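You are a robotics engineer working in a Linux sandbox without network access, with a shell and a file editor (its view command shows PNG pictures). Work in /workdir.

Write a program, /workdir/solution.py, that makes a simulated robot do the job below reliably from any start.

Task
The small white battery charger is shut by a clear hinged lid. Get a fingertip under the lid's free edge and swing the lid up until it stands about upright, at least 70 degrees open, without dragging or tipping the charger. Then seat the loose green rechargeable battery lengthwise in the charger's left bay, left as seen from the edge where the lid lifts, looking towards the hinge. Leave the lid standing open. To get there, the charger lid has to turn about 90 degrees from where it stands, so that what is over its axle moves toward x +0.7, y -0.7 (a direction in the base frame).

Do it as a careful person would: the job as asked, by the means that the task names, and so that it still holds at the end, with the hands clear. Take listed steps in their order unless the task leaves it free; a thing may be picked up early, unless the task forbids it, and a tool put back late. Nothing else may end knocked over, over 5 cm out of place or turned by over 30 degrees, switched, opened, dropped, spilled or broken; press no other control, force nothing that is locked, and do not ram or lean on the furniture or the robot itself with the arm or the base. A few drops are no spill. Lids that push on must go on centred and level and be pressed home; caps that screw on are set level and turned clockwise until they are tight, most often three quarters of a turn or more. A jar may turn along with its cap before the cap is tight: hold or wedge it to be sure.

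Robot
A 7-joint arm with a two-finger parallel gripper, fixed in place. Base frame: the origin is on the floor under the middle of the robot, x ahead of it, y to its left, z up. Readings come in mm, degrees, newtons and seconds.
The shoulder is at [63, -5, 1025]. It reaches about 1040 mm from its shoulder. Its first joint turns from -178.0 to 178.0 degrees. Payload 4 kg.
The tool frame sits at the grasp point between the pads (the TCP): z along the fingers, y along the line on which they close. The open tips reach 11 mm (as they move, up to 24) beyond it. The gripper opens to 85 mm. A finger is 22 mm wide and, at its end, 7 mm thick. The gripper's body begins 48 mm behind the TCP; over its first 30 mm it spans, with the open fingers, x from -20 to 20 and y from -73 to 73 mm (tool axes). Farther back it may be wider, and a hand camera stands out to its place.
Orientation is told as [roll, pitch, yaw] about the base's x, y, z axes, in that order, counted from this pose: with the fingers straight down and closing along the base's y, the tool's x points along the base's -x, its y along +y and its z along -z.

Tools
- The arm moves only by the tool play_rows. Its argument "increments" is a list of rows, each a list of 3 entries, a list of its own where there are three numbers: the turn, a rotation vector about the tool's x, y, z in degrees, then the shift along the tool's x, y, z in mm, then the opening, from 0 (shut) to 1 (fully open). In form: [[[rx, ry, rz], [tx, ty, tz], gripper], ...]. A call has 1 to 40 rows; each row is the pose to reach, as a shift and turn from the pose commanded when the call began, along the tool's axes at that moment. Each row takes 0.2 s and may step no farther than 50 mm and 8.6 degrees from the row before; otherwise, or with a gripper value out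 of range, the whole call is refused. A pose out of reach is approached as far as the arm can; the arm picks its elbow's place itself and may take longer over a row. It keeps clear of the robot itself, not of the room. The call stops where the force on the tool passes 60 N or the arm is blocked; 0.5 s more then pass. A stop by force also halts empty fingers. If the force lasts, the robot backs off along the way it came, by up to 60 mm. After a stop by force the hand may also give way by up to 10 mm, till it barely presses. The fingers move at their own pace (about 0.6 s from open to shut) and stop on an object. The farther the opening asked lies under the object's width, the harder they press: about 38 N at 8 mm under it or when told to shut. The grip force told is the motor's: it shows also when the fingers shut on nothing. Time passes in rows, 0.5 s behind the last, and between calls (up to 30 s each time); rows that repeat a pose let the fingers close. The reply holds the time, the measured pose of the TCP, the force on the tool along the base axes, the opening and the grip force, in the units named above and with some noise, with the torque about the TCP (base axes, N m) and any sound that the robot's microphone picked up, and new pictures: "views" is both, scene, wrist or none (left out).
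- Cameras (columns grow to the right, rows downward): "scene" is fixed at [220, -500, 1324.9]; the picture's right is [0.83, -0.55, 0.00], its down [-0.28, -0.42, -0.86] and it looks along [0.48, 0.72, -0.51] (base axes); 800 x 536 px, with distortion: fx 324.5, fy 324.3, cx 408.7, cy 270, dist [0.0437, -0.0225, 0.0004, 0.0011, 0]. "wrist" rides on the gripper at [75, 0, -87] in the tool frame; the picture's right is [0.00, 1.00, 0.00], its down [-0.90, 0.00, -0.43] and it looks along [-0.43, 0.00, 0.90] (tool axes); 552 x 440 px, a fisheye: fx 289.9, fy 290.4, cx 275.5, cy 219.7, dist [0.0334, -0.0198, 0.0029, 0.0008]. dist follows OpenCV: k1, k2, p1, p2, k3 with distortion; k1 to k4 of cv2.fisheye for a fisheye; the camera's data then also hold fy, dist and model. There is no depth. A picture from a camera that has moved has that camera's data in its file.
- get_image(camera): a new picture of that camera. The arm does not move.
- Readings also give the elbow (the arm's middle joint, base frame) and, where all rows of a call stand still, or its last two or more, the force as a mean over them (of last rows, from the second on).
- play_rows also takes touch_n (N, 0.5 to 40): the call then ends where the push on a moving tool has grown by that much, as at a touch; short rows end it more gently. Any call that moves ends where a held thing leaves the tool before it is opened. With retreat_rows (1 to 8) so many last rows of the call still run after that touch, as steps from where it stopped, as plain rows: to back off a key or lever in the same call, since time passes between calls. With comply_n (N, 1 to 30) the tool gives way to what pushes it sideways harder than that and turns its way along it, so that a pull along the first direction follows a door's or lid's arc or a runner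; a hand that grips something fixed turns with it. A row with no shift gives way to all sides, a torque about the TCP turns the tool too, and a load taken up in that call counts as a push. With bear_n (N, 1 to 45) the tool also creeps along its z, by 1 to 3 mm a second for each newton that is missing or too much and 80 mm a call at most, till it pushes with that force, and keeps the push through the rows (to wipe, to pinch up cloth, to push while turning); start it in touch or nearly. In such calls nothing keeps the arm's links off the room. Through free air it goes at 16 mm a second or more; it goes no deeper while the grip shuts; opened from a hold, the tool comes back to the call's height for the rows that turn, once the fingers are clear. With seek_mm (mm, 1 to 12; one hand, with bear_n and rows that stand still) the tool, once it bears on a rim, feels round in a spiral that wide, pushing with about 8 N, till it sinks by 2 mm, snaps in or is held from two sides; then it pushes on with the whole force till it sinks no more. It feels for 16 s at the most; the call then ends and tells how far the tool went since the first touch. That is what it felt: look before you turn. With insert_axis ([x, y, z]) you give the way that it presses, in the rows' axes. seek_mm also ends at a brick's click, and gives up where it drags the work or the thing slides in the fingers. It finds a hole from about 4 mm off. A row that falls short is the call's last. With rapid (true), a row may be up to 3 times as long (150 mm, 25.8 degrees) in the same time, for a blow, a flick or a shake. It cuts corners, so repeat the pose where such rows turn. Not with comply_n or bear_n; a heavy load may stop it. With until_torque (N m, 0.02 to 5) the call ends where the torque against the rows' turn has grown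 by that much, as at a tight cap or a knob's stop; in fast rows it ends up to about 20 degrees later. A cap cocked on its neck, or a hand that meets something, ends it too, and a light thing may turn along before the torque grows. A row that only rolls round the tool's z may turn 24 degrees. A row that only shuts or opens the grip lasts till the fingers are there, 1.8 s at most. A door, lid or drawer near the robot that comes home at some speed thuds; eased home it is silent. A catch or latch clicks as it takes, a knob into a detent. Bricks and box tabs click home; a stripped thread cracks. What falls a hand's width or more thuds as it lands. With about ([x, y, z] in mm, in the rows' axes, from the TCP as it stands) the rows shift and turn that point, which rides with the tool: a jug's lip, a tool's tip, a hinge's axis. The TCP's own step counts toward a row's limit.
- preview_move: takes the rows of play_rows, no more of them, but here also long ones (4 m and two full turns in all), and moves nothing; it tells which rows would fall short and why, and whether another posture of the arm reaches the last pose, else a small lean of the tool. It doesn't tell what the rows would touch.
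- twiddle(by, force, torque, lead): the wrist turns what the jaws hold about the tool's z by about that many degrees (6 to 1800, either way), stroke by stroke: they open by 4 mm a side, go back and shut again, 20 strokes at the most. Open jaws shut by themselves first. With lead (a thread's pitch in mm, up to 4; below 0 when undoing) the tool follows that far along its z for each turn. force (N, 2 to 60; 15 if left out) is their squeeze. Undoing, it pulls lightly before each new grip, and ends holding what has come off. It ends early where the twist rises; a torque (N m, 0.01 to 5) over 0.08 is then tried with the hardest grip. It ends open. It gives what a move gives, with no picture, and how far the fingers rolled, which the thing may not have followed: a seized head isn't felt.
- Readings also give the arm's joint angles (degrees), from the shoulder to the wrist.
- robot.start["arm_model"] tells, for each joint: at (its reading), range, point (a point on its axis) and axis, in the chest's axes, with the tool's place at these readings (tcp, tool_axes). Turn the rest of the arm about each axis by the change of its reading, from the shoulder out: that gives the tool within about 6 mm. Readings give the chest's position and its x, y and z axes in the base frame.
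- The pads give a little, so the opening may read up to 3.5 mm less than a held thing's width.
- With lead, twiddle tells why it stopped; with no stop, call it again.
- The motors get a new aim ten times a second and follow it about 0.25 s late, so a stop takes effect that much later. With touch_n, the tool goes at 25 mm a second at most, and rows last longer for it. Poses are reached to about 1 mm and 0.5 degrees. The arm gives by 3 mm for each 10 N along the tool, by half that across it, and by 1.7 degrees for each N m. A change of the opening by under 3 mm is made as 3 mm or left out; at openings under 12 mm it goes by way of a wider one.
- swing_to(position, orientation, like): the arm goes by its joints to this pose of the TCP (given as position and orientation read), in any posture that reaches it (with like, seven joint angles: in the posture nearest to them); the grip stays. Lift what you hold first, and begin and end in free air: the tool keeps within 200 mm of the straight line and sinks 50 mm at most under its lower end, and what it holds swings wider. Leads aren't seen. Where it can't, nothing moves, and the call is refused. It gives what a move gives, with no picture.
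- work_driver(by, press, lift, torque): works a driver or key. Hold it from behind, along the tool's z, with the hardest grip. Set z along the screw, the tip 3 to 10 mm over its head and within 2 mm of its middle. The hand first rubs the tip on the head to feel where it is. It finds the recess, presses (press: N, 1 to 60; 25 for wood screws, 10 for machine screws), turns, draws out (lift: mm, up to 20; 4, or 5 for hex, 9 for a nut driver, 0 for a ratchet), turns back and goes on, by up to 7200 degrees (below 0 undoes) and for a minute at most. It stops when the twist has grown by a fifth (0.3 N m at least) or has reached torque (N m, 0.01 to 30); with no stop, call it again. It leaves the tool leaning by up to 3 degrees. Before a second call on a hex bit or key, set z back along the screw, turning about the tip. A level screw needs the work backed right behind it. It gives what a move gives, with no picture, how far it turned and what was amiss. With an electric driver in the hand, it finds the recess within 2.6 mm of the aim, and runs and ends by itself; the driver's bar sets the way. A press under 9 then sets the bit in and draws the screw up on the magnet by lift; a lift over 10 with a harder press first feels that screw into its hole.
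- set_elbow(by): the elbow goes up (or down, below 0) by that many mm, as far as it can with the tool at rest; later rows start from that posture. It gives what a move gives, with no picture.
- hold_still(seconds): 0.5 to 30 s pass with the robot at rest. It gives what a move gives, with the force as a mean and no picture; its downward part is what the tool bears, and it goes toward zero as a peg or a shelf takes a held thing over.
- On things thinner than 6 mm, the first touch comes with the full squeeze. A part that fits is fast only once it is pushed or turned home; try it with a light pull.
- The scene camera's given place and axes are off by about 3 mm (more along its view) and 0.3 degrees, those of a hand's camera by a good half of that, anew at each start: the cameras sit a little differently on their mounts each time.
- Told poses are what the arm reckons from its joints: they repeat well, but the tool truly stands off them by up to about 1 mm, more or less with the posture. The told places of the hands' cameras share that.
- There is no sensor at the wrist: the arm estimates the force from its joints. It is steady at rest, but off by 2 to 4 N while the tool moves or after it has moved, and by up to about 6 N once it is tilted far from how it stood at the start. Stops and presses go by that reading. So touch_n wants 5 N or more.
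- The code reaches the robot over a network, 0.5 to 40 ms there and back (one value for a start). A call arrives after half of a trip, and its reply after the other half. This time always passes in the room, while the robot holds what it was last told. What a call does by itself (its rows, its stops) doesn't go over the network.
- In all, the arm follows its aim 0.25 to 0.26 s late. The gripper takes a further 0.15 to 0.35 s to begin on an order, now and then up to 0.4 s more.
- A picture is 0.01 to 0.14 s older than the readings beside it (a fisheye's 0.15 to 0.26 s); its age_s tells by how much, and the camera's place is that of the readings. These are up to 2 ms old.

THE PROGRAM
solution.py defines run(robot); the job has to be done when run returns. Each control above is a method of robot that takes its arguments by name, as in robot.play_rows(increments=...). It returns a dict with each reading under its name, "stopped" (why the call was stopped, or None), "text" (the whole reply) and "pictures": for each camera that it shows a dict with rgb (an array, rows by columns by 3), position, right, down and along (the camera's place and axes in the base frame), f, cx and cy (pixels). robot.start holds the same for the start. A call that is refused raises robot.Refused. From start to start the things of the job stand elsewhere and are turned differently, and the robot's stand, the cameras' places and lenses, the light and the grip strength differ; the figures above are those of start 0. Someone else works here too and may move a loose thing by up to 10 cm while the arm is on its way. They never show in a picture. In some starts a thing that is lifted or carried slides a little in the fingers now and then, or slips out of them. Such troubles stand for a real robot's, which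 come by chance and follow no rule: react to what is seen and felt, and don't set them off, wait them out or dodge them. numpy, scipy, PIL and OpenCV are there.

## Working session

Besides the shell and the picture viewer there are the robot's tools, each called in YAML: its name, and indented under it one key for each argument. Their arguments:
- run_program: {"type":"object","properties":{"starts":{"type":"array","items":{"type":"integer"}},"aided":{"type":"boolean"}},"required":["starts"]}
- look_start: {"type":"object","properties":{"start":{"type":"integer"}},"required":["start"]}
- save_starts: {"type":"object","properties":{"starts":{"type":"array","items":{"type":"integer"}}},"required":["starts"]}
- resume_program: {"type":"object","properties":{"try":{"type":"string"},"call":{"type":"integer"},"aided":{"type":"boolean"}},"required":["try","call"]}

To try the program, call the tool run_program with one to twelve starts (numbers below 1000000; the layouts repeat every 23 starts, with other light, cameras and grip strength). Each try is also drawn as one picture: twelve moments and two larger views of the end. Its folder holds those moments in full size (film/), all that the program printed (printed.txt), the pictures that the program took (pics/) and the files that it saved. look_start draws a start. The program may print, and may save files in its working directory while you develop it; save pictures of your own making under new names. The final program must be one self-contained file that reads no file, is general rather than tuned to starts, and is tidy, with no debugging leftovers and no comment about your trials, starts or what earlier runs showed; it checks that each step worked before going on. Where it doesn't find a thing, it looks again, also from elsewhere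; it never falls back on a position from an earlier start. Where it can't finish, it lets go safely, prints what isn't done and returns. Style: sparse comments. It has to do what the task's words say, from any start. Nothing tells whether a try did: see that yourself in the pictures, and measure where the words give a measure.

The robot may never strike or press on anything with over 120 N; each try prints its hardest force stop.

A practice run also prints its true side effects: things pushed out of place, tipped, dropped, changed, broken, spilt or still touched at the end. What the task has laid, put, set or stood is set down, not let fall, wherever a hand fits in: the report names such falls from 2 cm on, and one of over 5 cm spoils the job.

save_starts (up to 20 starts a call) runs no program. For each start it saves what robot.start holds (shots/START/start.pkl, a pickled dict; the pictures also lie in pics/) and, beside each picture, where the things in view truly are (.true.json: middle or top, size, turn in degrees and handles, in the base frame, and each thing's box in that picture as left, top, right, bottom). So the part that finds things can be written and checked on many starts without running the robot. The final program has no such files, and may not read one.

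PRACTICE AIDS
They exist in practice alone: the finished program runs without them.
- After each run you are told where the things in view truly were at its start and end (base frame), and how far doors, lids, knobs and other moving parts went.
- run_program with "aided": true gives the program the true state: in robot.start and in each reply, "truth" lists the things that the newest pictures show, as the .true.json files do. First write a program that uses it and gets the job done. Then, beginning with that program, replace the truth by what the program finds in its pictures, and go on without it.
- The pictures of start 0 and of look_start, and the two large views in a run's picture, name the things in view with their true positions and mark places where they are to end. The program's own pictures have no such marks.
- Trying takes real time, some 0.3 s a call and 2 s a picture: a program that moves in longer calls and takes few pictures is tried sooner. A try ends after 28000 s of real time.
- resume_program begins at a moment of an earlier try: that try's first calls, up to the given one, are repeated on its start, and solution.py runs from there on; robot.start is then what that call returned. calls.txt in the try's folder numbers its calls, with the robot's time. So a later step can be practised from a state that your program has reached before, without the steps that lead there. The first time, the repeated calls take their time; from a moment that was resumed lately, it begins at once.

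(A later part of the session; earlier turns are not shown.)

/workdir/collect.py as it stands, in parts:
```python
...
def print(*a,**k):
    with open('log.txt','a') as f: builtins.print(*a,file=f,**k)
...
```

run_program:
  starts: [400,401,402,403,404,405,406,407,408,409,410,411]

```text
start 400: the program ran to its end; ended at 164 s after 81 calls; force stops 0; side effects: none; picture: runs/023_start400/film.png
truly, at the start (base frame, mm): charger lid middle [721.0, -91.0, 772.0], turned to -0.0 degrees (shut 0.0, open 105.0); rechargeable battery middle [699.0, 21.0, 747.0], turned -126.0 degrees; first charger bay top [734.0, -79.0, 754.0], turned -135.0 degrees; long socket rail switch middle [641.0, -203.0, 784.0], turned to 12.0 degrees (shut -12.0, open 12.0); battery charger middle [718.0, -88.0, 754.0], turned -135.0 degrees; charger cord middle [729.0, -210.0, 793.0]; charger plug middle [694.0, -256.0, 791.0], turned -135.0 degrees; soldering iron middle [877.0, -155.0, 776.0], turned -45.0 degrees; fan plug middle [759.0, -321.0, 791.0], turned -135.0 degrees; alkaline battery middle [849.0, 65.0, 751.0], turned -45.0 degrees; fan cord middle [809.0, -321.0, 811.0]; fan switch middle [833.0, -248.0, 755.0], turned to -12.0 degrees (shut -12.0, open 12.0); iron cord middle [890.0, -76.0, 748.0]; alkaline battery middle [873.0, 79.0, 751.0], turned -45.0 degrees; fan rotor middle [867.0, -275.0, 820.0], turned to -0.0 degrees (shut 0.0, open 360.0); iron rest middle [878.0, -156.0, 761.0], turned -135.0 degrees
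truly, at the end (base frame, mm): charger lid middle [750.0, -120.0, 808.0], turned to 96.4 degrees (shut 0.0, open 105.0); rechargeable battery middle [734.0, -79.0, 761.0], turned -45.0 degrees; first charger bay top [734.0, -79.0, 754.0], turned -135.0 degrees; battery charger middle [718.0, -88.0, 754.0], turned -135.0 degrees; charger cord middle [729.0, -210.0, 793.0]; soldering iron middle [877.0, -155.0, 776.0], turned -45.0 degrees; long socket rail switch middle [641.0, -203.0, 784.0], turned to 12.0 degrees (shut -12.0, open 12.0); charger plug middle [694.0, -256.0, 791.0], turned -135.0 degrees; iron cord middle [890.0, -76.0, 748.0]; alkaline battery middle [849.0, 65.0, 751.0], turned -45.0 degrees; iron rest middle [878.0, -156.0, 761.0], turned -135.0 degrees; alkaline battery middle [873.0, 79.0, 751.0], turned -45.0 degrees; fan rotor middle [867.0, -275.0, 820.0], turned to -0.0 degrees (shut 0.0, open 360.0); fan switch middle [833.0, -248.0, 755.0], turned to -12.0 degrees (shut -12.0, open 12.0); fume fan middle [867.0, -278.0, 805.0], turned -170.0 degrees; blue battery tray middle [887.0, 103.0, 751.0], turned -135.0 degrees
truly, parts that move: charger lid turns from 0 (shut) to 105 (open) degrees: -0 at the start, -0 to 96.4 on the way, 96.4 at the end; long socket rail switch turns from -12 (shut) to 12 (open) degrees: 12 at the start, 12 to 12 on the way, 12 at the end; fan switch turns from -12 (shut) to 12 (open) degrees: -12 at the start, -12 to -12 on the way, -12 at the end; fan rotor turns from 0 (shut) to 360 (open) degrees: -0 at the start, -0 to -0 on the way, -0 at the end; sprung charger contact slides from 0 (shut) to 3 (open) mm: -0 at the start, -0 to 1.2 on the way, -0 at the end
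Done: the battery is seated and the lid stands 97 degrees open.

start 401: the program ran to its end; ended at 174 s after 90 calls; force stops 0; side effects: none; picture: runs/023_start401/film.png
truly, at the start (base frame, mm): charger lid middle [721.0, -91.0, 772.0], turned to -0.0 degrees (shut 0.0, open 105.0); rechargeable battery middle [681.0, 94.0, 747.0], turned 37.0 degrees; first charger bay top [734.0, -79.0, 754.0], turned -135.0 degrees; long socket rail switch middle [641.0, -203.0, 784.0], turned to 12.0 degrees (shut -12.0, open 12.0); battery charger middle [718.0, -88.0, 754.0], turned -135.0 degrees; charger cord middle [729.0, -210.0, 793.0]; charger plug middle [694.0, -256.0, 791.0], turned -135.0 degrees; alkaline battery middle [849.0, 65.0, 751.0], turned -45.0 degrees; soldering iron middle [877.0, -155.0, 776.0], turned -45.0 degrees; alkaline battery middle [873.0, 79.0, 751.0], turned -45.0 degrees; iron cord middle [890.0, -76.0, 748.0]; fan plug middle [759.0, -321.0, 791.0], turned -135.0 degrees; blue battery tray middle [887.0, 103.0, 751.0], turned -135.0 degrees
truly, at the end (base frame, mm): charger lid middle [750.0, -121.0, 808.0], turned to 96.2 degrees (shut 0.0, open 105.0); rechargeable battery middle [735.0, -80.0, 761.0], turned -45.0 degrees; first charger bay top [735.0, -80.0, 754.0], turned -135.0 degrees; battery charger middle [719.0, -89.0, 754.0], turned -135.0 degrees; charger cord middle [729.0, -210.0, 793.0]; soldering iron middle [877.0, -155.0, 776.0], turned -45.0 degrees; long socket rail switch middle [641.0, -203.0, 784.0], turned to 12.0 degrees (shut -12.0, open 12.0); charger plug middle [694.0, -256.0, 791.0], turned -135.0 degrees; iron cord middle [890.0, -76.0, 748.0]; alkaline battery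 middle [849.0, 65.0, 751.0], turned -45.0 degrees; iron rest middle [878.0, -156.0, 761.0], turned -135.0 degrees; alkaline battery middle [873.0, 79.0, 751.0], turned -45.0 degrees; fan rotor middle [867.0, -275.0, 820.0], turned to -0.0 degrees (shut 0.0, open 360.0); fan switch middle [833.0, -248.0, 755.0], turned to -12.0 degrees (shut -12.0, open 12.0); fume fan middle [867.0, -278.0, 805.0], turned -170.0 degrees; blue battery tray middle [887.0, 103.0, 751.0], turned -135.0 degrees
truly, parts that move: charger lid turns from 0 (shut) to 105 (open) degrees: -0 at the start, -0 to 96.2 on the way, 96.2 at the end; long socket rail switch turns from -12 (shut) to 12 (open) degrees: 12 at the start, 12 to 12 on the way, 12 at the end; fan switch turns from -12 (shut) to 12 (open) degrees: -12 at the start, -12 to -12 on the way, -12 at the end; fan rotor turns from 0 (shut) to 360 (open) degrees: -0 at the start, -0 to -0 on the way, -0 at the end; sprung charger contact slides from 0 (shut) to 3 (open) mm: -0 at the start, -0 to 1.2 on the way, -0 at the end; test wheel turns from 0 (shut) to 360 (open) degrees: -0 at the start, -0 to -0 on the way, -0 at the end
The battery was not picked up; looking for it again.
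Done: the battery is seated and the lid stands 96 degrees open.

start 402: the program ran to its end; ended at 285 s after 149 calls; force stops 0; side effects: none; picture: runs/023_start402/film.png
truly, at the start (base frame, mm): charger lid middle [685.0, -56.0, 772.0], turned to -0.0 degrees (shut 0.0, open 105.0); rechargeable battery middle [694.0, 141.0, 747.0], turned -120.0 degrees; first charger bay top [699.0, -44.0, 754.0], turned -135.0 degrees
truly, at the end (base frame, mm): charger lid middle [715.0, -85.0, 808.0], turned to 96.6 degrees (shut 0.0, open 105.0); rechargeable battery middle [699.0, -43.0, 761.0], turned -45.0 degrees; first charger bay top [699.0, -44.0, 754.0], turned -135.0 degrees; battery charger middle [683.0, -53.0, 754.0], turned -135.0 degrees; charger cord middle [694.0, -174.0, 793.0]; soldering iron middle [841.0, -120.0, 776.0], turned -45.0 degrees; long socket rail switch middle [606.0, -167.0, 784.0], turned to 12.0 degrees (shut -12.0, open 12.0); charger plug middle [659.0, -220.0, 791.0], turned -135.0 degrees; iron cord middle [854.0, -41.0, 748.0]; alkaline battery middle [814.0, 100.0, 751.0], turned -45.0 degrees; iron rest middle [843.0, -121.0, 761.0], turned -135.0 degrees; alkaline battery middle [838.0, 115.0, 751.0], turned -45.0 degrees; fan rotor middle [831.0, -239.0, 820.0], turned to -0.0 degrees (shut 0.0, open 360.0); fan switch middle [798.0, -213.0, 755.0], turned to -12.0 degrees (shut -12.0, open 12.0); fume fan middle [832.0, -243.0, 805.0], turned -170.0 degrees; blue battery tray middle [852.0, 138.0, 751.0], turned -135.0 degrees
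truly, parts that move: charger lid turns from 0 (shut) to 105 (open) degrees: -0 at the start, -0 to 96.6 on the way, 96.6 at the end; long socket rail switch turns from -12 (shut) to 12 (open) degrees: 12 at the start, 12 to 12 on the way, 12 at the end; fan rotor turns from 0 (shut) to 360 (open) degrees: -0 at the start, -0 to -0 on the way, -0 at the end; fan switch turns from -12 (shut) to 12 (open) degrees: -12 at the start, -12 to -12 on the way, -12 at the end; sprung charger contact slides from 0 (shut) to 3 (open) mm: -0 at the start, -0 to 1.2 on the way, -0 at the end; test wheel turns from 0 (shut) to 360 (open) degrees: -0 at the start, -0 to -0 on the way, -0 at the end; tester plunger slides from 0 (shut) to 8 (open) mm: -0 at the start, -0 to -0 on the way, -0 at the end
The battery was not picked up; looking for it again.
The battery was not picked up; looking for it again.
The battery was not picked up; looking for it again.
Done: the battery is seated and the lid stands 97 degrees open.

start 403: the program ran to its end; ended at 159 s after 82 calls; force stops 0; side effects: none; picture: runs/023_start403/film.png
truly, at the start (base frame, mm): charger lid middle [685.0, -127.0, 772.0], turned to -0.0 degrees (shut 0.0, open 105.0); rechargeable battery middle [577.0, 103.0, 747.0], turned -33.0 degrees; first charger bay top [699.0, -114.0, 754.0], turned -135.0 degrees; long socket rail switch middle [606.0, -238.0, 784.0], turned to 12.0 degrees (shut -12.0, open 12.0); charger plug middle [659.0, -291.0, 791.0], turned -135.0 degrees; charger cord middle [694.0, -245.0, 793.0]; fan plug middle [724.0, -356.0, 791.0], turned -135.0 degrees; fan cord middle [774.0, -357.0, 811.0]; battery charger middle [682.0, -124.0, 754.0], turned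 -135.0 degrees; station plug middle [789.0, -421.0, 791.0], turned -135.0 degrees
truly, at the end (base frame, mm): charger lid middle [715.0, -156.0, 808.0], turned to 97.0 degrees (shut 0.0, open 105.0); rechargeable battery middle [699.0, -114.0, 761.0], turned -45.0 degrees; first charger bay top [699.0, -114.0, 754.0], turned -135.0 degrees; battery charger middle [683.0, -124.0, 754.0], turned -135.0 degrees; charger cord middle [694.0, -245.0, 793.0]; soldering iron middle [841.0, -190.0, 776.0], turned -45.0 degrees; long socket rail switch middle [606.0, -238.0, 784.0], turned to 12.0 degrees (shut -12.0, open 12.0); charger plug middle [659.0, -291.0, 791.0], turned -135.0 degrees; iron cord middle [854.0, -112.0, 748.0]; alkaline battery middle [814.0, 29.0, 751.0], turned -45.0 degrees; iron rest middle [843.0, -192.0, 761.0], turned -135.0 degrees; alkaline battery middle [837.0, 44.0, 751.0], turned -45.0 degrees; fan rotor middle [831.0, -310.0, 820.0], turned to -0.0 degrees (shut 0.0, open 360.0); fan switch middle [798.0, -283.0, 755.0], turned to -12.0 degrees (shut -12.0, open 12.0); fume fan middle [832.0, -314.0, 805.0], turned -170.0 degrees; blue battery tray middle [852.0, 67.0, 751.0], turned -135.0 degrees
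truly, parts that move: charger lid turns from 0 (shut) to 105 (open) degrees: -0 at the start, -0 to 97 on the way, 97 at the end; long socket rail switch turns from -12 (shut) to 12 (open) degrees: 12 at the start, 12 to 12 on the way, 12 at the end; fan switch turns from -12 (shut) to 12 (open) degrees: -12 at the start, -12 to -12 on the way, -12 at the end; fan rotor turns from 0 (shut) to 360 (open) degrees: -0 at the start, -0 to -0 on the way, -0 at the end; test wheel turns from 0 (shut) to 360 (open) degrees: -0 at the start, -0 to -0 on the way, -0 at the end; sprung charger contact slides from 0 (shut) to 3 (open) mm: -0 at the start, -0 to 1.2 on the way, -0 at the end
Done: the battery is seated and the lid stands 96 degrees open.

start 404: the program ran to its end; ended at 161 s after 81 calls; force stops 0; side effects: none; picture: runs/023_start404/film.png
truly, at the start (base frame, mm): charger lid middle [650.0, -91.0, 772.0], turned to -0.0 degrees (shut 0.0, open 105.0); rechargeable battery middle [558.0, 159.0, 747.0], turned -104.0 degrees; first charger bay top [663.0, -79.0, 754.0], turned -135.0 degrees; long socket rail switch middle [570.0, -203.0, 784.0], turned to 12.0 degrees (shut -12.0, open 12.0); charger plug middle [624.0, -256.0, 791.0], turned -135.0 degrees; charger cord middle [658.0, -210.0, 793.0]; fan plug middle [689.0, -321.0, 791.0], turned -135.0 degrees; fan cord middle [738.0, -321.0, 811.0]; station plug middle [754.0, -386.0, 791.0], turned -135.0 degrees; battery charger middle [647.0, -88.0, 754.0], turned -135.0 degrees; fan rotor middle [796.0, -275.0, 820.0], turned to -0.0 degrees (shut 0.0, open 360.0); fan switch middle [763.0, -248.0, 755.0], turned to -12.0 degrees (shut -12.0, open 12.0); fume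 fan middle [796.0, -278.0, 805.0], turned -170.0 degrees; soldering iron middle [806.0, -155.0, 776.0], turned -45.0 degrees; supply plug middle [819.0, -451.0, 791.0], turned -135.0 degrees
truly, at the end (base frame, mm): charger lid middle [680.0, -121.0, 808.0], turned to 96.4 degrees (shut 0.0, open 105.0); rechargeable battery middle [664.0, -80.0, 761.0], turned -45.0 degrees; first charger bay top [664.0, -80.0, 754.0], turned -135.0 degrees; battery charger middle [648.0, -89.0, 754.0], turned -135.0 degrees; charger cord middle [659.0, -210.0, 793.0]; soldering iron middle [806.0, -155.0, 776.0], turned -45.0 degrees; long socket rail switch middle [570.0, -203.0, 784.0], turned to 12.0 degrees (shut -12.0, open 12.0); charger plug middle [624.0, -256.0, 791.0], turned -135.0 degrees; iron cord middle [819.0, -76.0, 748.0]; alkaline battery middle [779.0, 65.0, 751.0], turned -45.0 degrees; iron rest middle [807.0, -156.0, 761.0], turned -135.0 degrees; alkaline battery middle [802.0, 79.0, 751.0], turned -45.0 degrees; fan rotor middle [796.0, -275.0, 820.0], turned to -0.0 degrees (shut 0.0, open 360.0); fan switch middle [763.0, -248.0, 755.0], turned to -12.0 degrees (shut -12.0, open 12.0); fume fan middle [796.0, -278.0, 805.0], turned -170.0 degrees; blue battery tray middle [817.0, 103.0, 751.0], turned -135.0 degrees
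truly, parts that move: charger lid turns from 0 (shut) to 105 (open) degrees: -0 at the start, -0 to 96.4 on the way, 96.4 at the end; long socket rail switch turns from -12 (shut) to 12 (open) degrees: 12 at the start, 12 to 12 on the way, 12 at the end; fan rotor turns from 0 (shut) to 360 (open) degrees: -0 at the start, -0 to -0 on the way, -0 at the end; fan switch turns from -12 (shut) to 12 (open) degrees: -12 at the start, -12 to -12 on the way, -12 at the end; sprung charger contact slides from 0 (shut) to 3 (open) mm: -0 at the start, -0 to 0.2 on the way, -0 at the end; test wheel turns from 0 (shut) to 360 (open) degrees: -0 at the start, -0 to -0 on the way, -0 at the end
Done: the battery is seated and the lid stands 96 degrees open.

start 405: the program ran to its end; ended at 162 s after 81 calls; force stops 0; side effects: none; picture: runs/023_start405/film.png
truly, at the start (base frame, mm): charger lid middle [685.0, -56.0, 772.0], turned to -0.0 degrees (shut 0.0, open 105.0); rechargeable battery middle [612.0, 230.0, 747.0], turned -111.0 degrees; first charger bay top [699.0, -44.0, 754.0], turned -135.0 degrees; long socket rail switch middle [606.0, -167.0, 784.0], turned to 12.0 degrees (shut -12.0, open 12.0); charger plug middle [659.0, -220.0, 791.0], turned -135.0 degrees; charger cord middle [694.0, -174.0, 793.0]; battery charger middle [682.0, -53.0, 754.0], turned -135.0 degrees; fan plug middle [724.0, -286.0, 791.0], turned -135.0 degrees; soldering iron middle [841.0, -120.0, 776.0], turned -45.0 degrees; fan cord middle [774.0, -286.0, 811.0]; fan rotor middle [831.0, -239.0, 820.0], turned to -0.0 degrees (shut 0.0, open 360.0); fan switch middle [798.0, -213.0, 755.0], turned to -12.0 degrees (shut -12.0, open 12.0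); fume fan middle [832.0, -243.0, 805.0], turned -170.0 degrees; iron rest middle [843.0, -121.0, 761.0], turned -135.0 degrees; alkaline battery middle [814.0, 100.0, 751.0], turned -45.0 degrees; iron cord middle [854.0, -41.0, 748.0]
truly, at the end (base frame, mm): charger lid middle [715.0, -85.0, 808.0], turned to 96.5 degrees (shut 0.0, open 105.0); rechargeable battery middle [698.0, -44.0, 761.0], turned -45.0 degrees; first charger bay top [699.0, -44.0, 754.0], turned -135.0 degrees; battery charger middle [682.0, -53.0, 754.0], turned -135.0 degrees; charger cord middle [694.0, -174.0, 793.0]; soldering iron middle [841.0, -120.0, 776.0], turned -45.0 degrees; long socket rail switch middle [606.0, -167.0, 784.0], turned to 12.0 degrees (shut -12.0, open 12.0); charger plug middle [659.0, -220.0, 791.0], turned -135.0 degrees; iron cord middle [854.0, -41.0, 748.0]; alkaline battery middle [814.0, 100.0, 751.0], turned -45.0 degrees; iron rest middle [843.0, -121.0, 761.0], turned -135.0 degrees; alkaline battery middle [837.0, 115.0, 751.0], turned -45.0 degrees; fan rotor middle [831.0, -239.0, 820.0], turned to -0.0 degrees (shut 0.0, open 360.0); fan switch middle [798.0, -213.0, 755.0], turned to -12.0 degrees (shut -12.0, open 12.0); blue battery tray middle [852.0, 138.0, 751.0], turned -135.0 degrees; fume fan middle [832.0, -243.0, 805.0], turned -170.0 degrees
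truly, parts that move: charger lid turns from 0 (shut) to 105 (open) degrees: -0 at the start, -0 to 96.5 on the way, 96.5 at the end; long socket rail switch turns from -12 (shut) to 12 (open) degrees: 12 at the start, 12 to 12 on the way, 12 at the end; fan rotor turns from 0 (shut) to 360 (open) degrees: -0 at the start, -0 to -0 on the way, -0 at the end; fan switch turns from -12 (shut) to 12 (open) degrees: -12 at the start, -12 to -12 on the way, -12 at the end; sprung charger contact slides from 0 (shut) to 3 (open) mm: -0 at the start, -0 to 1.2 on the way, -0 at the end; test wheel turns from 0 (shut) to 360 (open) degrees: -0 at the start, -0 to -0 on the way, -0 at the end; tester plunger slides from 0 (shut) to 8 (open) mm: -0 at the start, -0 to -0 on the way, -0 at the end
Done: the battery is seated and the lid stands 96 degrees open.

start 406: the program ran to its end; ended at 164 s after 89 calls; force stops 0; side effects: none; picture: runs/023_start406/film.png
truly, at the start (base frame, mm): charger lid middle [685.0, -127.0, 772.0], turned to -0.0 degrees (shut 0.0, open 105.0); rechargeable battery middle [689.0, 126.0, 747.0], turned 80.0 degrees; first charger bay top [699.0, -114.0, 754.0], turned -135.0 degrees; battery charger middle [682.0, -124.0, 754.0], turned -135.0 degrees; alkaline battery middle [814.0, 29.0, 751.0], turned -45.0 degrees; alkaline battery middle [837.0, 44.0, 751.0], turned -45.0 degrees; long socket rail switch middle [606.0, -238.0, 784.0], turned to 12.0 degrees (shut -12.0, open 12.0); blue battery tray middle [852.0, 67.0, 751.0], turned -135.0 degrees; charger cord middle [694.0, -245.0, 793.0]
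truly, at the end (base frame, mm): charger lid middle [715.0, -156.0, 808.0], turned to 96.6 degrees (shut 0.0, open 105.0); rechargeable battery middle [699.0, -115.0, 761.0], turned -45.0 degrees; first charger bay top [699.0, -114.0, 754.0], turned -135.0 degrees; battery charger middle [683.0, -124.0, 754.0], turned -135.0 degrees; charger cord middle [694.0, -245.0, 793.0]; soldering iron middle [841.0, -190.0, 776.0], turned -45.0 degrees; long socket rail switch middle [606.0, -238.0, 784.0], turned to 12.0 degrees (shut -12.0, open 12.0); charger plug middle [659.0, -291.0, 791.0], turned -135.0 degrees; iron cord middle [854.0, -112.0, 748.0]; alkaline battery middle [814.0, 29.0, 751.0], turned -45.0 degrees; iron rest middle [843.0, -192.0, 761.0], turned -135.0 degrees; alkaline battery middle [837.0, 44.0, 751.0], turned -45.0 degrees; fan rotor middle [831.0, -310.0, 820.0], turned to -0.0 degrees (shut 0.0, open 360.0); fan switch middle [798.0, -283.0, 755.0], turned to -12.0 degrees (shut -12.0, open 12.0); fume fan middle [832.0, -314.0, 805.0], turned -170.0 degrees; blue battery tray middle [852.0, 67.0, 751.0], turned -135.0 degrees
truly, parts that move: charger lid turns from 0 (shut) to 105 (open) degrees: -0 at the start, -0 to 96.6 on the way, 96.6 at the end; long socket rail switch turns from -12 (shut) to 12 (open) degrees: 12 at the start, 12 to 12 on the way, 12 at the end; fan switch turns from -12 (shut) to 12 (open) degrees: -12 at the start, -12 to -12 on the way, -12 at the end; fan rotor turns from 0 (shut) to 360 (open) degrees: -0 at the start, -0 to -0 on the way, -0 at the end; test wheel turns from 0 (shut) to 360 (open) degrees: -0 at the start, -0 to -0 on the way, -0 at the end; sprung charger contact slides from 0 (shut) to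 3 (open) mm: -0 at the start, -0 to 0.2 on the way, -0 at the end; tester plunger slides from 0 (shut) to 8 (open) mm: -0 at the start, -0 to -0 on the way, -0 at the end
The battery was not picked up; looking for it again.
Done: the battery is seated and the lid stands 96 degrees open.

start 407: the program ran to its end; ended at 148 s after 80 calls; force stops 0; side effects: none; picture: runs/023_start407/film.png
truly, at the start (base frame, mm): charger lid middle [685.0, -56.0, 772.0], turned to -0.0 degrees (shut 0.0, open 105.0); rechargeable battery middle [616.0, 114.0, 747.0], turned -118.0 degrees; first charger bay top [699.0, -44.0, 754.0], turned -135.0 degrees
truly, at the end (base frame, mm): charger lid middle [715.0, -85.0, 808.0], turned to 96.4 degrees (shut 0.0, open 105.0); rechargeable battery middle [699.0, -44.0, 761.0], turned -45.0 degrees; first charger bay top [699.0, -44.0, 754.0], turned -135.0 degrees; battery charger middle [683.0, -53.0, 754.0], turned -135.0 degrees; charger cord middle [694.0, -175.0, 793.0]; soldering iron middle [841.0, -120.0, 776.0], turned -45.0 degrees; long socket rail switch middle [606.0, -167.0, 784.0], turned to 12.0 degrees (shut -12.0, open 12.0); charger plug middle [659.0, -220.0, 791.0], turned -135.0 degrees; iron cord middle [854.0, -41.0, 748.0]; alkaline battery middle [814.0, 100.0, 751.0], turned -45.0 degrees; iron rest middle [843.0, -121.0, 761.0], turned -135.0 degrees; alkaline battery middle [837.0, 115.0, 751.0], turned -45.0 degrees; fan rotor middle [831.0, -239.0, 820.0], turned to -0.0 degrees (shut 0.0, open 360.0); fan switch middle [798.0, -213.0, 755.0], turned to -12.0 degrees (shut -12.0, open 12.0); fume fan middle [832.0, -243.0, 805.0], turned -170.0 degrees; blue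 battery tray middle [852.0, 138.0, 751.0], turned -135.0 degrees
truly, parts that move: charger lid turns from 0 (shut) to 105 (open) degrees: -0 at the start, -0 to 96.4 on the way, 96.4 at the end; long socket rail switch turns from -12 (shut) to 12 (open) degrees: 12 at the start, 12 to 12 on the way, 12 at the end; fan rotor turns from 0 (shut) to 360 (open) degrees: -0 at the start, -0 to -0 on the way, -0 at the end; fan switch turns from -12 (shut) to 12 (open) degrees: -12 at the start, -12 to -12 on the way, -12 at the end; sprung charger contact slides from 0 (shut) to 3 (open) mm: -0 at the start, -0 to 1.2 on the way, -0 at the end; test wheel turns from 0 (shut) to 360 (open) degrees: -0 at the start, -0 to -0 on the way, -0 at the end
Done: the battery is seated and the lid stands 96 degrees open.

start 408: the program ran to its end; ended at 160 s after 80 calls; force stops 0; side effects: none; picture: runs/023_start408/film.png
truly, at the start (base frame, mm): charger lid middle [650.0, -91.0, 772.0], turned to -0.0 degrees (shut 0.0, open 105.0); rechargeable battery middle [536.0, 154.0, 747.0], turned -161.0 degrees; first charger bay top [663.0, -79.0, 754.0], turned -135.0 degrees; long socket rail switch middle [570.0, -203.0, 784.0], turned to 12.0 degrees (shut -12.0, open 12.0); charger plug middle [624.0, -256.0, 791.0], turned -135.0 degrees; charger cord middle [658.0, -210.0, 793.0]; fan plug middle [689.0, -321.0, 791.0], turned -135.0 degrees; battery charger middle [647.0, -88.0, 754.0], turned -135.0 degrees; fan cord middle [738.0, -321.0, 811.0]; fan rotor middle [796.0, -275.0, 820.0], turned to -0.0 degrees (shut 0.0, open 360.0); fan switch middle [763.0, -248.0, 755.0], turned to -12.0 degrees (shut -12.0, open 12.0);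 station plug middle [754.0, -386.0, 791.0], turned -135.0 degrees; fume fan middle [796.0, -278.0, 805.0], turned -170.0 degrees; soldering iron middle [806.0, -155.0, 776.0], turned -45.0 degrees; iron rest middle [807.0, -157.0, 761.0], turned -135.0 degrees; iron cord middle [819.0, -77.0, 748.0]
truly, at the end (base frame, mm): charger lid middle [680.0, -122.0, 808.0], turned to 95.0 degrees (shut 0.0, open 105.0); rechargeable battery middle [665.0, -82.0, 761.0], turned -45.0 degrees; first charger bay top [665.0, -81.0, 754.0], turned -135.0 degrees; battery charger middle [649.0, -90.0, 754.0], turned -135.0 degrees; charger cord middle [659.0, -211.0, 793.0]; soldering iron middle [806.0, -155.0, 776.0], turned -45.0 degrees; long socket rail switch middle [570.0, -203.0, 784.0], turned to 12.0 degrees (shut -12.0, open 12.0); charger plug middle [624.0, -256.0, 791.0], turned -135.0 degrees; iron cord middle [819.0, -77.0, 748.0]; alkaline battery middle [779.0, 64.0, 751.0], turned -45.0 degrees; iron rest middle [807.0, -157.0, 761.0], turned -135.0 degrees; alkaline battery middle [802.0, 79.0, 751.0], turned -45.0 degrees; fan rotor middle [796.0, -275.0, 820.0], turned to -0.0 degrees (shut 0.0, open 360.0); fan switch middle [763.0, -248.0, 755.0], turned to -12.0 degrees (shut -12.0, open 12.0); fume fan middle [796.0, -278.0, 805.0], turned -170.0 degrees; blue battery tray middle [817.0, 103.0, 751.0], turned -135.0 degrees
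truly, parts that move: charger lid turns from 0 (shut) to 105 (open) degrees: -0 at the start, -0 to 95 on the way, 95 at the end; long socket rail switch turns from -12 (shut) to 12 (open) degrees: 12 at the start, 12 to 12 on the way, 12 at the end; fan rotor turns from 0 (shut) to 360 (open) degrees: -0 at the start, -0 to -0 on the way, -0 at the end; fan switch turns from -12 (shut) to 12 (open) degrees: -12 at the start, -12 to -12 on the way, -12 at the end; sprung charger contact slides from 0 (shut) to 3 (open) mm: -0 at the start, -0 to 1.2 on the way, -0 at the end; test wheel turns from 0 (shut) to 360 (open) degrees: -0 at the start, -0 to -0 on the way, -0 at the end
Done: the battery is seated and the lid stands 95 degrees open.

start 409: the program ran to its end; ended at 175 s after 84 calls; force stops 0; side effects: none; picture: runs/023_start409/film.png
truly, at the start (base frame, mm): charger lid middle [650.0, -162.0, 772.0], turned to -0.0 degrees (shut 0.0, open 105.0); rechargeable battery middle [532.0, 29.0, 747.0], turned 35.0 degrees; first charger bay top [663.0, -150.0, 754.0], turned -135.0 degrees; long socket rail switch middle [570.0, -273.0, 784.0], turned to 12.0 degrees (shut -12.0, open 12.0); battery charger middle [647.0, -159.0, 754.0], turned -135.0 degrees; charger cord middle [658.0, -281.0, 793.0]; charger plug middle [624.0, -327.0, 791.0], turned -135.0 degrees; soldering iron middle [806.0, -226.0, 776.0], turned -45.0 degrees; alkaline battery middle [779.0, -6.0, 751.0], turned -45.0 degrees; fan plug middle [689.0, -392.0, 791.0], turned -135.0 degrees; iron cord middle [819.0, -147.0, 748.0]; iron rest middle [807.0, -227.0, 761.0], turned -135.0 degrees; fan cord middle [738.0, -392.0, 811.0]; fan switch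 middle [763.0, -319.0, 755.0], turned to -12.0 degrees (shut -12.0, open 12.0); alkaline battery middle [802.0, 8.0, 751.0], turned -45.0 degrees; fan rotor middle [796.0, -346.0, 820.0], turned to -0.0 degrees (shut 0.0, open 360.0)
truly, at the end (base frame, mm): charger lid middle [680.0, -192.0, 808.0], turned to 95.6 degrees (shut 0.0, open 105.0); rechargeable battery middle [664.0, -151.0, 761.0], turned -45.0 degrees; first charger bay top [664.0, -151.0, 754.0], turned -135.0 degrees; battery charger middle [648.0, -160.0, 754.0], turned -135.0 degrees; charger cord middle [659.0, -281.0, 793.0]; soldering iron middle [806.0, -226.0, 776.0], turned -45.0 degrees; long socket rail switch middle [570.0, -273.0, 784.0], turned to 12.0 degrees (shut -12.0, open 12.0); charger plug middle [624.0, -327.0, 791.0], turned -135.0 degrees; iron cord middle [819.0, -147.0, 748.0]; alkaline battery middle [779.0, -6.0, 751.0], turned -45.0 degrees; iron rest middle [807.0, -227.0, 761.0], turned -135.0 degrees; alkaline battery middle [802.0, 8.0, 751.0], turned -45.0 degrees; fan rotor middle [796.0, -346.0, 820.0], turned to -0.0 degrees (shut 0.0, open 360.0); fan switch middle [763.0, -319.0, 755.0], turned to -12.0 degrees (shut -12.0, open 12.0); fume fan middle [796.0, -349.0, 805.0], turned -170.0 degrees; blue battery tray middle [817.0, 32.0, 751.0], turned -135.0 degrees
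truly, parts that move: charger lid turns from 0 (shut) to 105 (open) degrees: -0 at the start, -0 to 95.6 on the way, 95.6 at the end; long socket rail switch turns from -12 (shut) to 12 (open) degrees: 12 at the start, 12 to 12 on the way, 12 at the end; fan switch turns from -12 (shut) to 12 (open) degrees: -12 at the start, -12 to -12 on the way, -12 at the end; fan rotor turns from 0 (shut) to 360 (open) degrees: -0 at the start, -0 to -0 on the way, -0 at the end; test wheel turns from 0 (shut) to 360 (open) degrees: -0 at the start, -0 to -0 on the way, -0 at the end; sprung charger contact slides from 0 (shut) to 3 (open) mm: -0 at the start, -0 to 1.2 on the way, -0 at the end
Done: the battery is seated and the lid stands 95 degrees open.

start 410: the program ran to its end; ended at 192 s after 94 calls; force stops 0; side effects: none; picture: runs/023_start410/film.png
truly, at the start (base frame, mm): charger lid middle [721.0, -91.0, 772.0], turned to -0.0 degrees (shut 0.0, open 105.0); rechargeable battery middle [761.0, 51.0, 747.0], turned -174.0 degrees; first charger bay top [734.0, -79.0, 754.0], turned -135.0 degrees; long socket rail switch middle [641.0, -203.0, 784.0], turned to 12.0 degrees (shut -12.0, open 12.0); charger plug middle [694.0, -256.0, 791.0], turned -135.0 degrees; charger cord middle [729.0, -210.0, 793.0]; fan plug middle [759.0, -321.0, 791.0], turned -135.0 degrees; fan cord middle [809.0, -321.0, 811.0]
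truly, at the end (base frame, mm): charger lid middle [751.0, -121.0, 808.0], turned to 96.4 degrees (shut 0.0, open 105.0); rechargeable battery middle [735.0, -80.0, 761.0], turned -45.0 degrees; first charger bay top [735.0, -80.0, 754.0], turned -135.0 degrees; battery charger middle [719.0, -89.0, 754.0], turned -135.0 degrees; charger cord middle [729.0, -210.0, 793.0]; soldering iron middle [877.0, -155.0, 776.0], turned -45.0 degrees; long socket rail switch middle [641.0, -203.0, 784.0], turned to 12.0 degrees (shut -12.0, open 12.0); charger plug middle [694.0, -256.0, 791.0], turned -135.0 degrees; iron cord middle [890.0, -76.0, 748.0]; alkaline battery middle [849.0, 65.0, 751.0], turned -45.0 degrees; iron rest middle [878.0, -156.0, 761.0], turned -135.0 degrees; alkaline battery middle [873.0, 79.0, 751.0], turned -45.0 degrees; fan rotor middle [867.0, -275.0, 820.0], turned to -0.0 degrees (shut 0.0, open 360.0); fan switch middle [833.0, -248.0, 755.0], turned to -12.0 degrees (shut -12.0, open 12.0); fume fan middle [867.0, -278.0, 805.0], turned -170.0 degrees; blue battery tray middle [887.0, 103.0, 751.0], turned -135.0 degrees
truly, parts that move: charger lid turns from 0 (shut) to 105 (open) degrees: -0 at the start, -0 to 96.4 on the way, 96.4 at the end; long socket rail switch turns from -12 (shut) to 12 (open) degrees: 12 at the start, 12 to 12 on the way, 12 at the end; fan switch turns from -12 (shut) to 12 (open) degrees: -12 at the start, -12 to -12 on the way, -12 at the end; fan rotor turns from 0 (shut) to 360 (open) degrees: -0 at the start, -0 to -0 on the way, -0 at the end; sprung charger contact slides from 0 (shut) to 3 (open) mm: -0 at the start, -0 to 1.2 on the way, -0 at the end; test wheel turns from 0 (shut) to 360 (open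) degrees: -0 at the start, -0 to -0 on the way, -0 at the end; tester plunger slides from 0 (shut) to 8 (open) mm: -0 at the start, -0 to -0 on the way, -0 at the end
The battery was not picked up; looking for it again.
Done: the battery is seated and the lid stands 96 degrees open.

start 411: the program ran to its end; ended at 148 s after 79 calls; force stops 0; side effects: none; picture: runs/023_start411/film.png
truly, at the start (base frame, mm): charger lid middle [721.0, -91.0, 772.0], turned to -0.0 degrees (shut 0.0, open 105.0); rechargeable battery middle [578.0, 194.0, 747.0], turned 90.0 degrees; first charger bay top [734.0, -79.0, 754.0], turned -135.0 degrees; long socket rail switch middle [641.0, -203.0, 784.0], turned to 12.0 degrees (shut -12.0, open 12.0); battery charger middle [718.0, -88.0, 754.0], turned -135.0 degrees; charger cord middle [729.0, -210.0, 793.0]; charger plug middle [694.0, -256.0, 791.0], turned -135.0 degrees; alkaline battery middle [849.0, 64.0, 751.0], turned -45.0 degrees; soldering iron middle [877.0, -155.0, 776.0], turned -45.0 degrees; alkaline battery middle [873.0, 79.0, 751.0], turned -45.0 degrees
truly, at the end (base frame, mm): charger lid middle [750.0, -121.0, 808.0], turned to 96.4 degrees (shut 0.0, open 105.0); rechargeable battery middle [733.0, -81.0, 761.0], turned -45.0 degrees; first charger bay top [734.0, -79.0, 754.0], turned -135.0 degrees; battery charger middle [718.0, -89.0, 754.0], turned -135.0 degrees; charger cord middle [729.0, -210.0, 793.0]; soldering iron middle [877.0, -155.0, 776.0], turned -45.0 degrees; long socket rail switch middle [641.0, -203.0, 784.0], turned to 12.0 degrees (shut -12.0, open 12.0); charger plug middle [694.0, -256.0, 791.0], turned -135.0 degrees; iron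 cord middle [890.0, -77.0, 748.0]; alkaline battery middle [849.0, 64.0, 751.0], turned -45.0 degrees; iron rest middle [878.0, -157.0, 761.0], turned -135.0 degrees; alkaline battery middle [873.0, 79.0, 751.0], turned -45.0 degrees; fan rotor middle [867.0, -275.0, 820.0], turned to -0.0 degrees (shut 0.0, open 360.0); fan switch middle [833.0, -248.0, 755.0], turned to -12.0 degrees (shut -12.0, open 12.0); fume fan middle [867.0, -278.0, 805.0], turned -170.0 degrees; blue battery tray middle [887.0, 103.0, 751.0], turned -135.0 degrees
truly, parts that move: charger lid turns from 0 (shut) to 105 (open) degrees: -0 at the start, -0 to 96.4 on the way, 96.4 at the end; long socket rail switch turns from -12 (shut) to 12 (open) degrees: 12 at the start, 12 to 12 on the way, 12 at the end; fan switch turns from -12 (shut) to 12 (open) degrees: -12 at the start, -12 to -12 on the way, -12 at the end; fan rotor turns from 0 (shut) to 360 (open) degrees: -0 at the start, -0 to -0 on the way, -0 at the end; sprung charger contact slides from 0 (shut) to 3 (open) mm: -0 at the start, -0 to 0.6 on the way, -0 at the end
Done: the battery is seated and the lid stands 96 degrees open.
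```

```bash
cd /workdir && ls runs/023_start402 runs/023_start402/pics | head -80 | tr '\n' ' '; echo; sed -n 40,125p runs/023_start402/calls.txt | cut -c1-150; cat mont.py
```

```text
runs/023_start402: calls.txt film film.png pics printed.txt solution.py  runs/023_start402/pics: 000_scene.json 000_scene.png 000_wrist.json 000_wrist.png 003_wrist.json 003_wrist.png 006_wrist.json 006_wrist.png 008_wrist.json 008_wrist.png 011_wrist.json 011_wrist.png 016_wrist.json 016_wrist.png 018_wrist.json 018_wrist.png 021_wrist.json 021_wrist.png 025_wrist.json 025_wrist.png 034_wrist.json 034_wrist.png 037_wrist.json 037_wrist.png 040_wrist.json 040_wrist.png 043_wrist.json 043_wrist.png 045_wrist.json 045_wrist.png 048_wrist.json 048_wrist.png 053_wrist.json 053_wrist.png 059_wrist.json 059_wrist.png 061_wrist.json 061_wrist.png 067_wrist.json 067_wrist.png 073_wrist.json 073_wrist.png 078_wrist.json 078_wrist.png 084_wrist.json 084_wrist.png 087_wrist.json 087_wrist.png 093_wrist.json 093_wrist.png 098_wrist.json 098_wrist.png 103_wrist.json 103_wrist.png 109_wrist.json 109_wrist.png 111_wrist.json 111_wrist.png 114_wrist.json 114_wrist.png 127_wrist.json 127_wrist.png 130_wrist.json 130_wrist.png 132_wrist.json 132_wrist.png 134_wrist.json 134_wrist.png 140_wrist.json 140_wrist.png 145_wrist.json 
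40 71.3 s play_rows
41 72.8 s play_rows
42 73.8 s play_rows
43 75.3 s play_rows
44 77.5 s play_rows
45 80.6 s play_rows
46 81.5 s play_rows
47 83.1 s play_rows
48 84.0 s play_rows
49 85.3 s play_rows
50 88.9 s play_rows
51 90.8 s play_rows
52 92.5 s play_rows
53 93.5 s play_rows
54 95.0 s play_rows
55 100.9 s play_rows
56 102.6 s play_rows
57 103.5 s play_rows
58 105.0 s play_rows
59 111.2 s play_rows
60 112.9 s play_rows
61 113.8 s play_rows
62 115.2 s play_rows
63 116.7 s play_rows
64 118.9 s play_rows
65 122.4 s play_rows
66 123.3 s play_rows
67 125.3 s play_rows
68 126.2 s play_rows
69 127.8 s play_rows
70 131.3 s play_rows
71 133.4 s play_rows
72 135.0 s play_rows
73 135.9 s play_rows
74 137.5 s play_rows
75 144.2 s play_rows
76 145.9 s play_rows
77 146.8 s play_rows
78 148.4 s play_rows
79 155.3 s play_rows
80 157.1 s play_rows
81 158.0 s play_rows
82 159.3 s play_rows
83 160.8 s play_rows
84 163.2 s play_rows
85 166.7 s play_rows
86 167.6 s play_rows
87 169.2 s play_rows
88 170.1 s play_rows
89 172.1 s play_rows
90 173.9 s play_rows
91 174.8 s play_rows
92 177.2 s play_rows
93 179.1 s play_rows
94 180.4 s play_rows
95 182.8 s play_rows
96 186.3 s play_rows
97 188.2 s play_rows
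98 190.1 s play_rows
99 191.8 s play_rows
100 193.8 s play_rows
101 195.7 s play_rows
102 196.6 s play_rows
103 198.2 s play_rows
104 199.1 s play_rows
105 201.2 s play_rows
106 202.1 s play_rows
107 203.6 s play_rows
108 204.6 s play_rows
109 213.1 s play_rows
110 214.2 s play_rows
111 216.4 s play_rows
112 217.9 s play_rows
113 218.8 s play_rows
114 220.4 s play_rows
115 226.3 s play_rows
116 227.8 s play_rows
117 228.8 s play_rows
118 230.1 s play_rows
119 231.0 s play_rows
120 233.2 s play_rows
121 235.1 s play_rows
122 236.4 s play_rows
123 240.3 s play_rows
124 241.3 s play_rows
125 242.6 s play_rows
import sys,glob,cv2,numpy as np
rows=[]
for spec in sys.argv[1:]:
    d,idx=spec.split(':'); F=sorted(glob.glob(f'runs/{d}/pics/*wrist.*g'))
    ims=[]
    for i in map(int,idx.split(',')):
        im=cv2.resize(cv2.imread(F[i]),(276,220),interpolation=cv2.INTER_AREA); cv2.putText(im,f'{d[-3:]}:{i}',(3,16),0,0.55,(0,0,255),2); ims.append(im)
    rows.append(np.hstack(ims))
cv2.imwrite('m.png',np.vstack(rows))
```

```bash
cd /workdir && python3 mont.py 023_start402:11,12,13,14,15 023_start402:16,17,18,19,20 023_start402:21,22,23,24,25 023_start402:26,27,28,29,30 && python3 - <<'E'
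import json,glob,numpy as np
for i,f in enumerate(sorted(glob.glob('runs/023_start402/pics/*wrist.json'))):
    j=json.load(open(f))
    if 10<i<32: print(i,f[-14:-11],np.round(j['position']),np.round(j['right'],2))
E
```

```text
11 040 [ 538.   26. 1086.] [0.71 0.7  0.  ]
12 043 [ 594.   82. 1086.] [0.71 0.7  0.  ]
13 045 [618. 174. 952.] [0.71 0.7  0.  ]
14 048 [661. 216. 952.] [0.71 0.7  0.  ]
15 053 [730. 207. 887.] [ 0.88 -0.48 -0.  ]
16 059 [618. 174. 951.] [0.71 0.71 0.  ]
17 061 [661. 216. 951.] [ 0.71  0.71 -0.  ]
18 067 [798. 217. 888.] [ 0.85 -0.53  0.  ]
19 073 [719.  89. 888.] [-0.85  0.53 -0.  ]
20 078 [800. 217. 873.] [ 0.85 -0.53 -0.  ]
21 084 [684. 184. 951.] [0.71 0.7  0.01]
22 087 [710. 212. 950.] [0.71 0.7  0.01]
23 093 [796. 218. 888.] [ 0.86 -0.52  0.  ]
24 098 [719.  90. 888.] [-0.85  0.53  0.  ]
25 103 [799. 217. 873.] [ 0.85 -0.52 -0.  ]
26 109 [684. 185. 951.] [0.71 0.7  0.  ]
27 111 [709. 210. 951.] [0.71 0.7  0.  ]
28 114 [694. 192. 873.] [0.52 0.85 0.  ]
29 127 [596. -10. 951.] [ 0.71  0.7  -0.  ]
30 130 [640.  32. 951.] [ 0.71  0.7  -0.  ]
31 132 [528.  84. 952.] [ 0.71  0.71 -0.  ]
```

View /workdir/m.png

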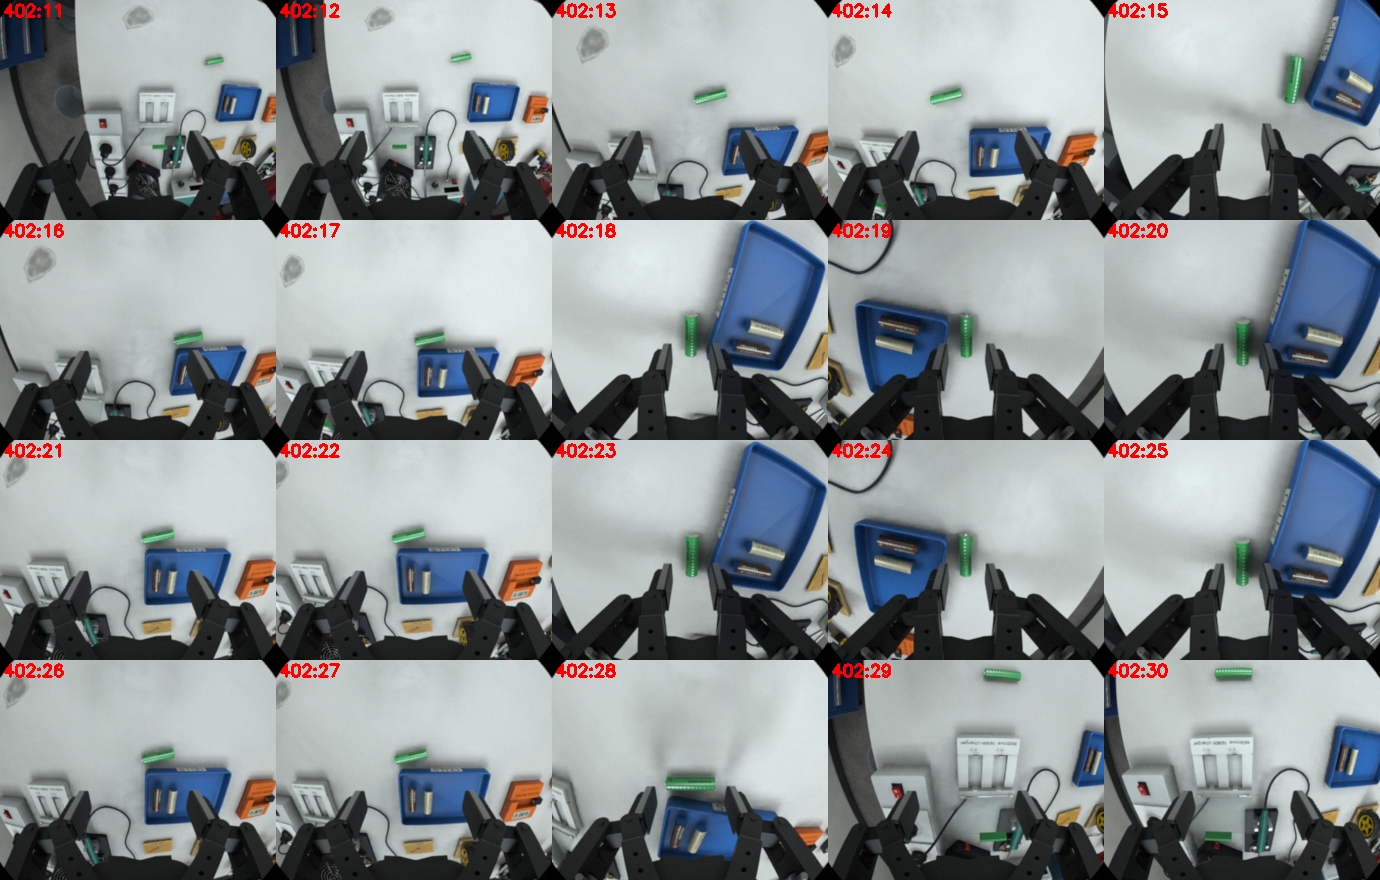

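```bash
cd /workdir && grep -h -B2 "=> pick True" runs/*/log.txt | grep -o "open_to.wait.* w[0-9.]*" | sed 's/.* w//' | sort -n | uniq -c | tr '\n' ';'; echo; grep -h "blue battery tray" -r shots/9/pics/*.true.json | python3 -c "
import sys,json
for l in sys.stdin:
    for t in json.loads(l)['things']:
        if 'tray' in t['name'] or 'cord' in t['name'] or 'alkal' in t['name']: print(t)"
```

```text
      5 13.9;     46 14.0;     12 14.1;      3 14.3;     12 14.4;      1 49.9;
{'name': 'charger cord', 'centre': [729.0, -210.0, 793.0], 'corners': [[693.0, -257.0, 832.0], [740.0, -155.0, 746.0], [730.0, -143.0, 748.0], [693.0, -257.0, 832.0]], 'top_z': 848.0, 'box': [748, 333, 823, 369]}
{'name': 'alkaline battery', 'centre': [849.0, 65.0, 751.0], 'size': [50.0, 14.0, 14.0], 'yaw': -45.0, 'tilt': 0, 'foot_top_z': [744.0, 758.0], 'box': [725, 252, 751, 264]}
{'name': 'alkaline battery', 'centre': [873.0, 79.0, 751.0], 'size': [50.0, 14.0, 14.0], 'yaw': -45.0, 'tilt': 0, 'foot_top_z': [744.0, 758.0], 'box': [729, 248, 756, 261]}
{'name': 'blue battery tray', 'centre': [887.0, 103.0, 751.0], 'size': [150.0, 110.0, 22.0], 'yaw': -135.0, 'tilt': 0, 'foot_top_z': [740.0, 762.0], 'box': [707, 222, 777, 276]}
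{'name': 'iron cord', 'centre': [890.0, -76.0, 748.0], 'corners': [[1021.0, -178.0, 762.0], [1021.0, -178.0, 762.0], [814.0, -11.0, 742.0], [793.0, -66.0, 764.0]], 'top_z': 776.0, 'box': [737, 283, 839, 321]}
{'name': 'charger cord', 'centre': [729.0, -210.0, 793.0], 'corners': [[693.0, -257.0, 832.0], [740.0, -155.0, 746.0], [730.0, -143.0, 748.0], [693.0, -257.0, 832.0]], 'top_z': 848.0, 'box': [45, 279, 135, 327]}
{'name': 'alkaline battery', 'centre': [849.0, 65.0, 751.0], 'size': [50.0, 14.0, 14.0], 'yaw': -45.0, 'tilt': 0, 'foot_top_z': [744.0, 758.0], 'box': [268, 333, 294, 354]}
{'name': 'alkaline battery', 'centre': [873.0, 79.0, 751.0], 'size': [50.0, 14.0, 14.0], 'yaw': -45.0, 'tilt': 0, 'foot_top_z': [744.0, 758.0], 'box': [277, 342, 302, 362]}
{'name': 'blue battery tray', 'centre': [887.0, 103.0, 751.0], 'size': [150.0, 110.0, 22.0], 'yaw': -135.0, 'tilt': 0, 'foot_top_z': [740.0, 762.0], 'box': [251, 318, 355, 383]}
{'name': 'iron cord', 'centre': [890.0, -76.0, 748.0], 'corners': [[1021.0, -178.0, 762.0], [1021.0, -178.0, 762.0], [814.0, -11.0, 742.0], [793.0, -66.0, 764.0]], 'top_z': 776.0, 'box': [164, 313, 241, 392]}
```

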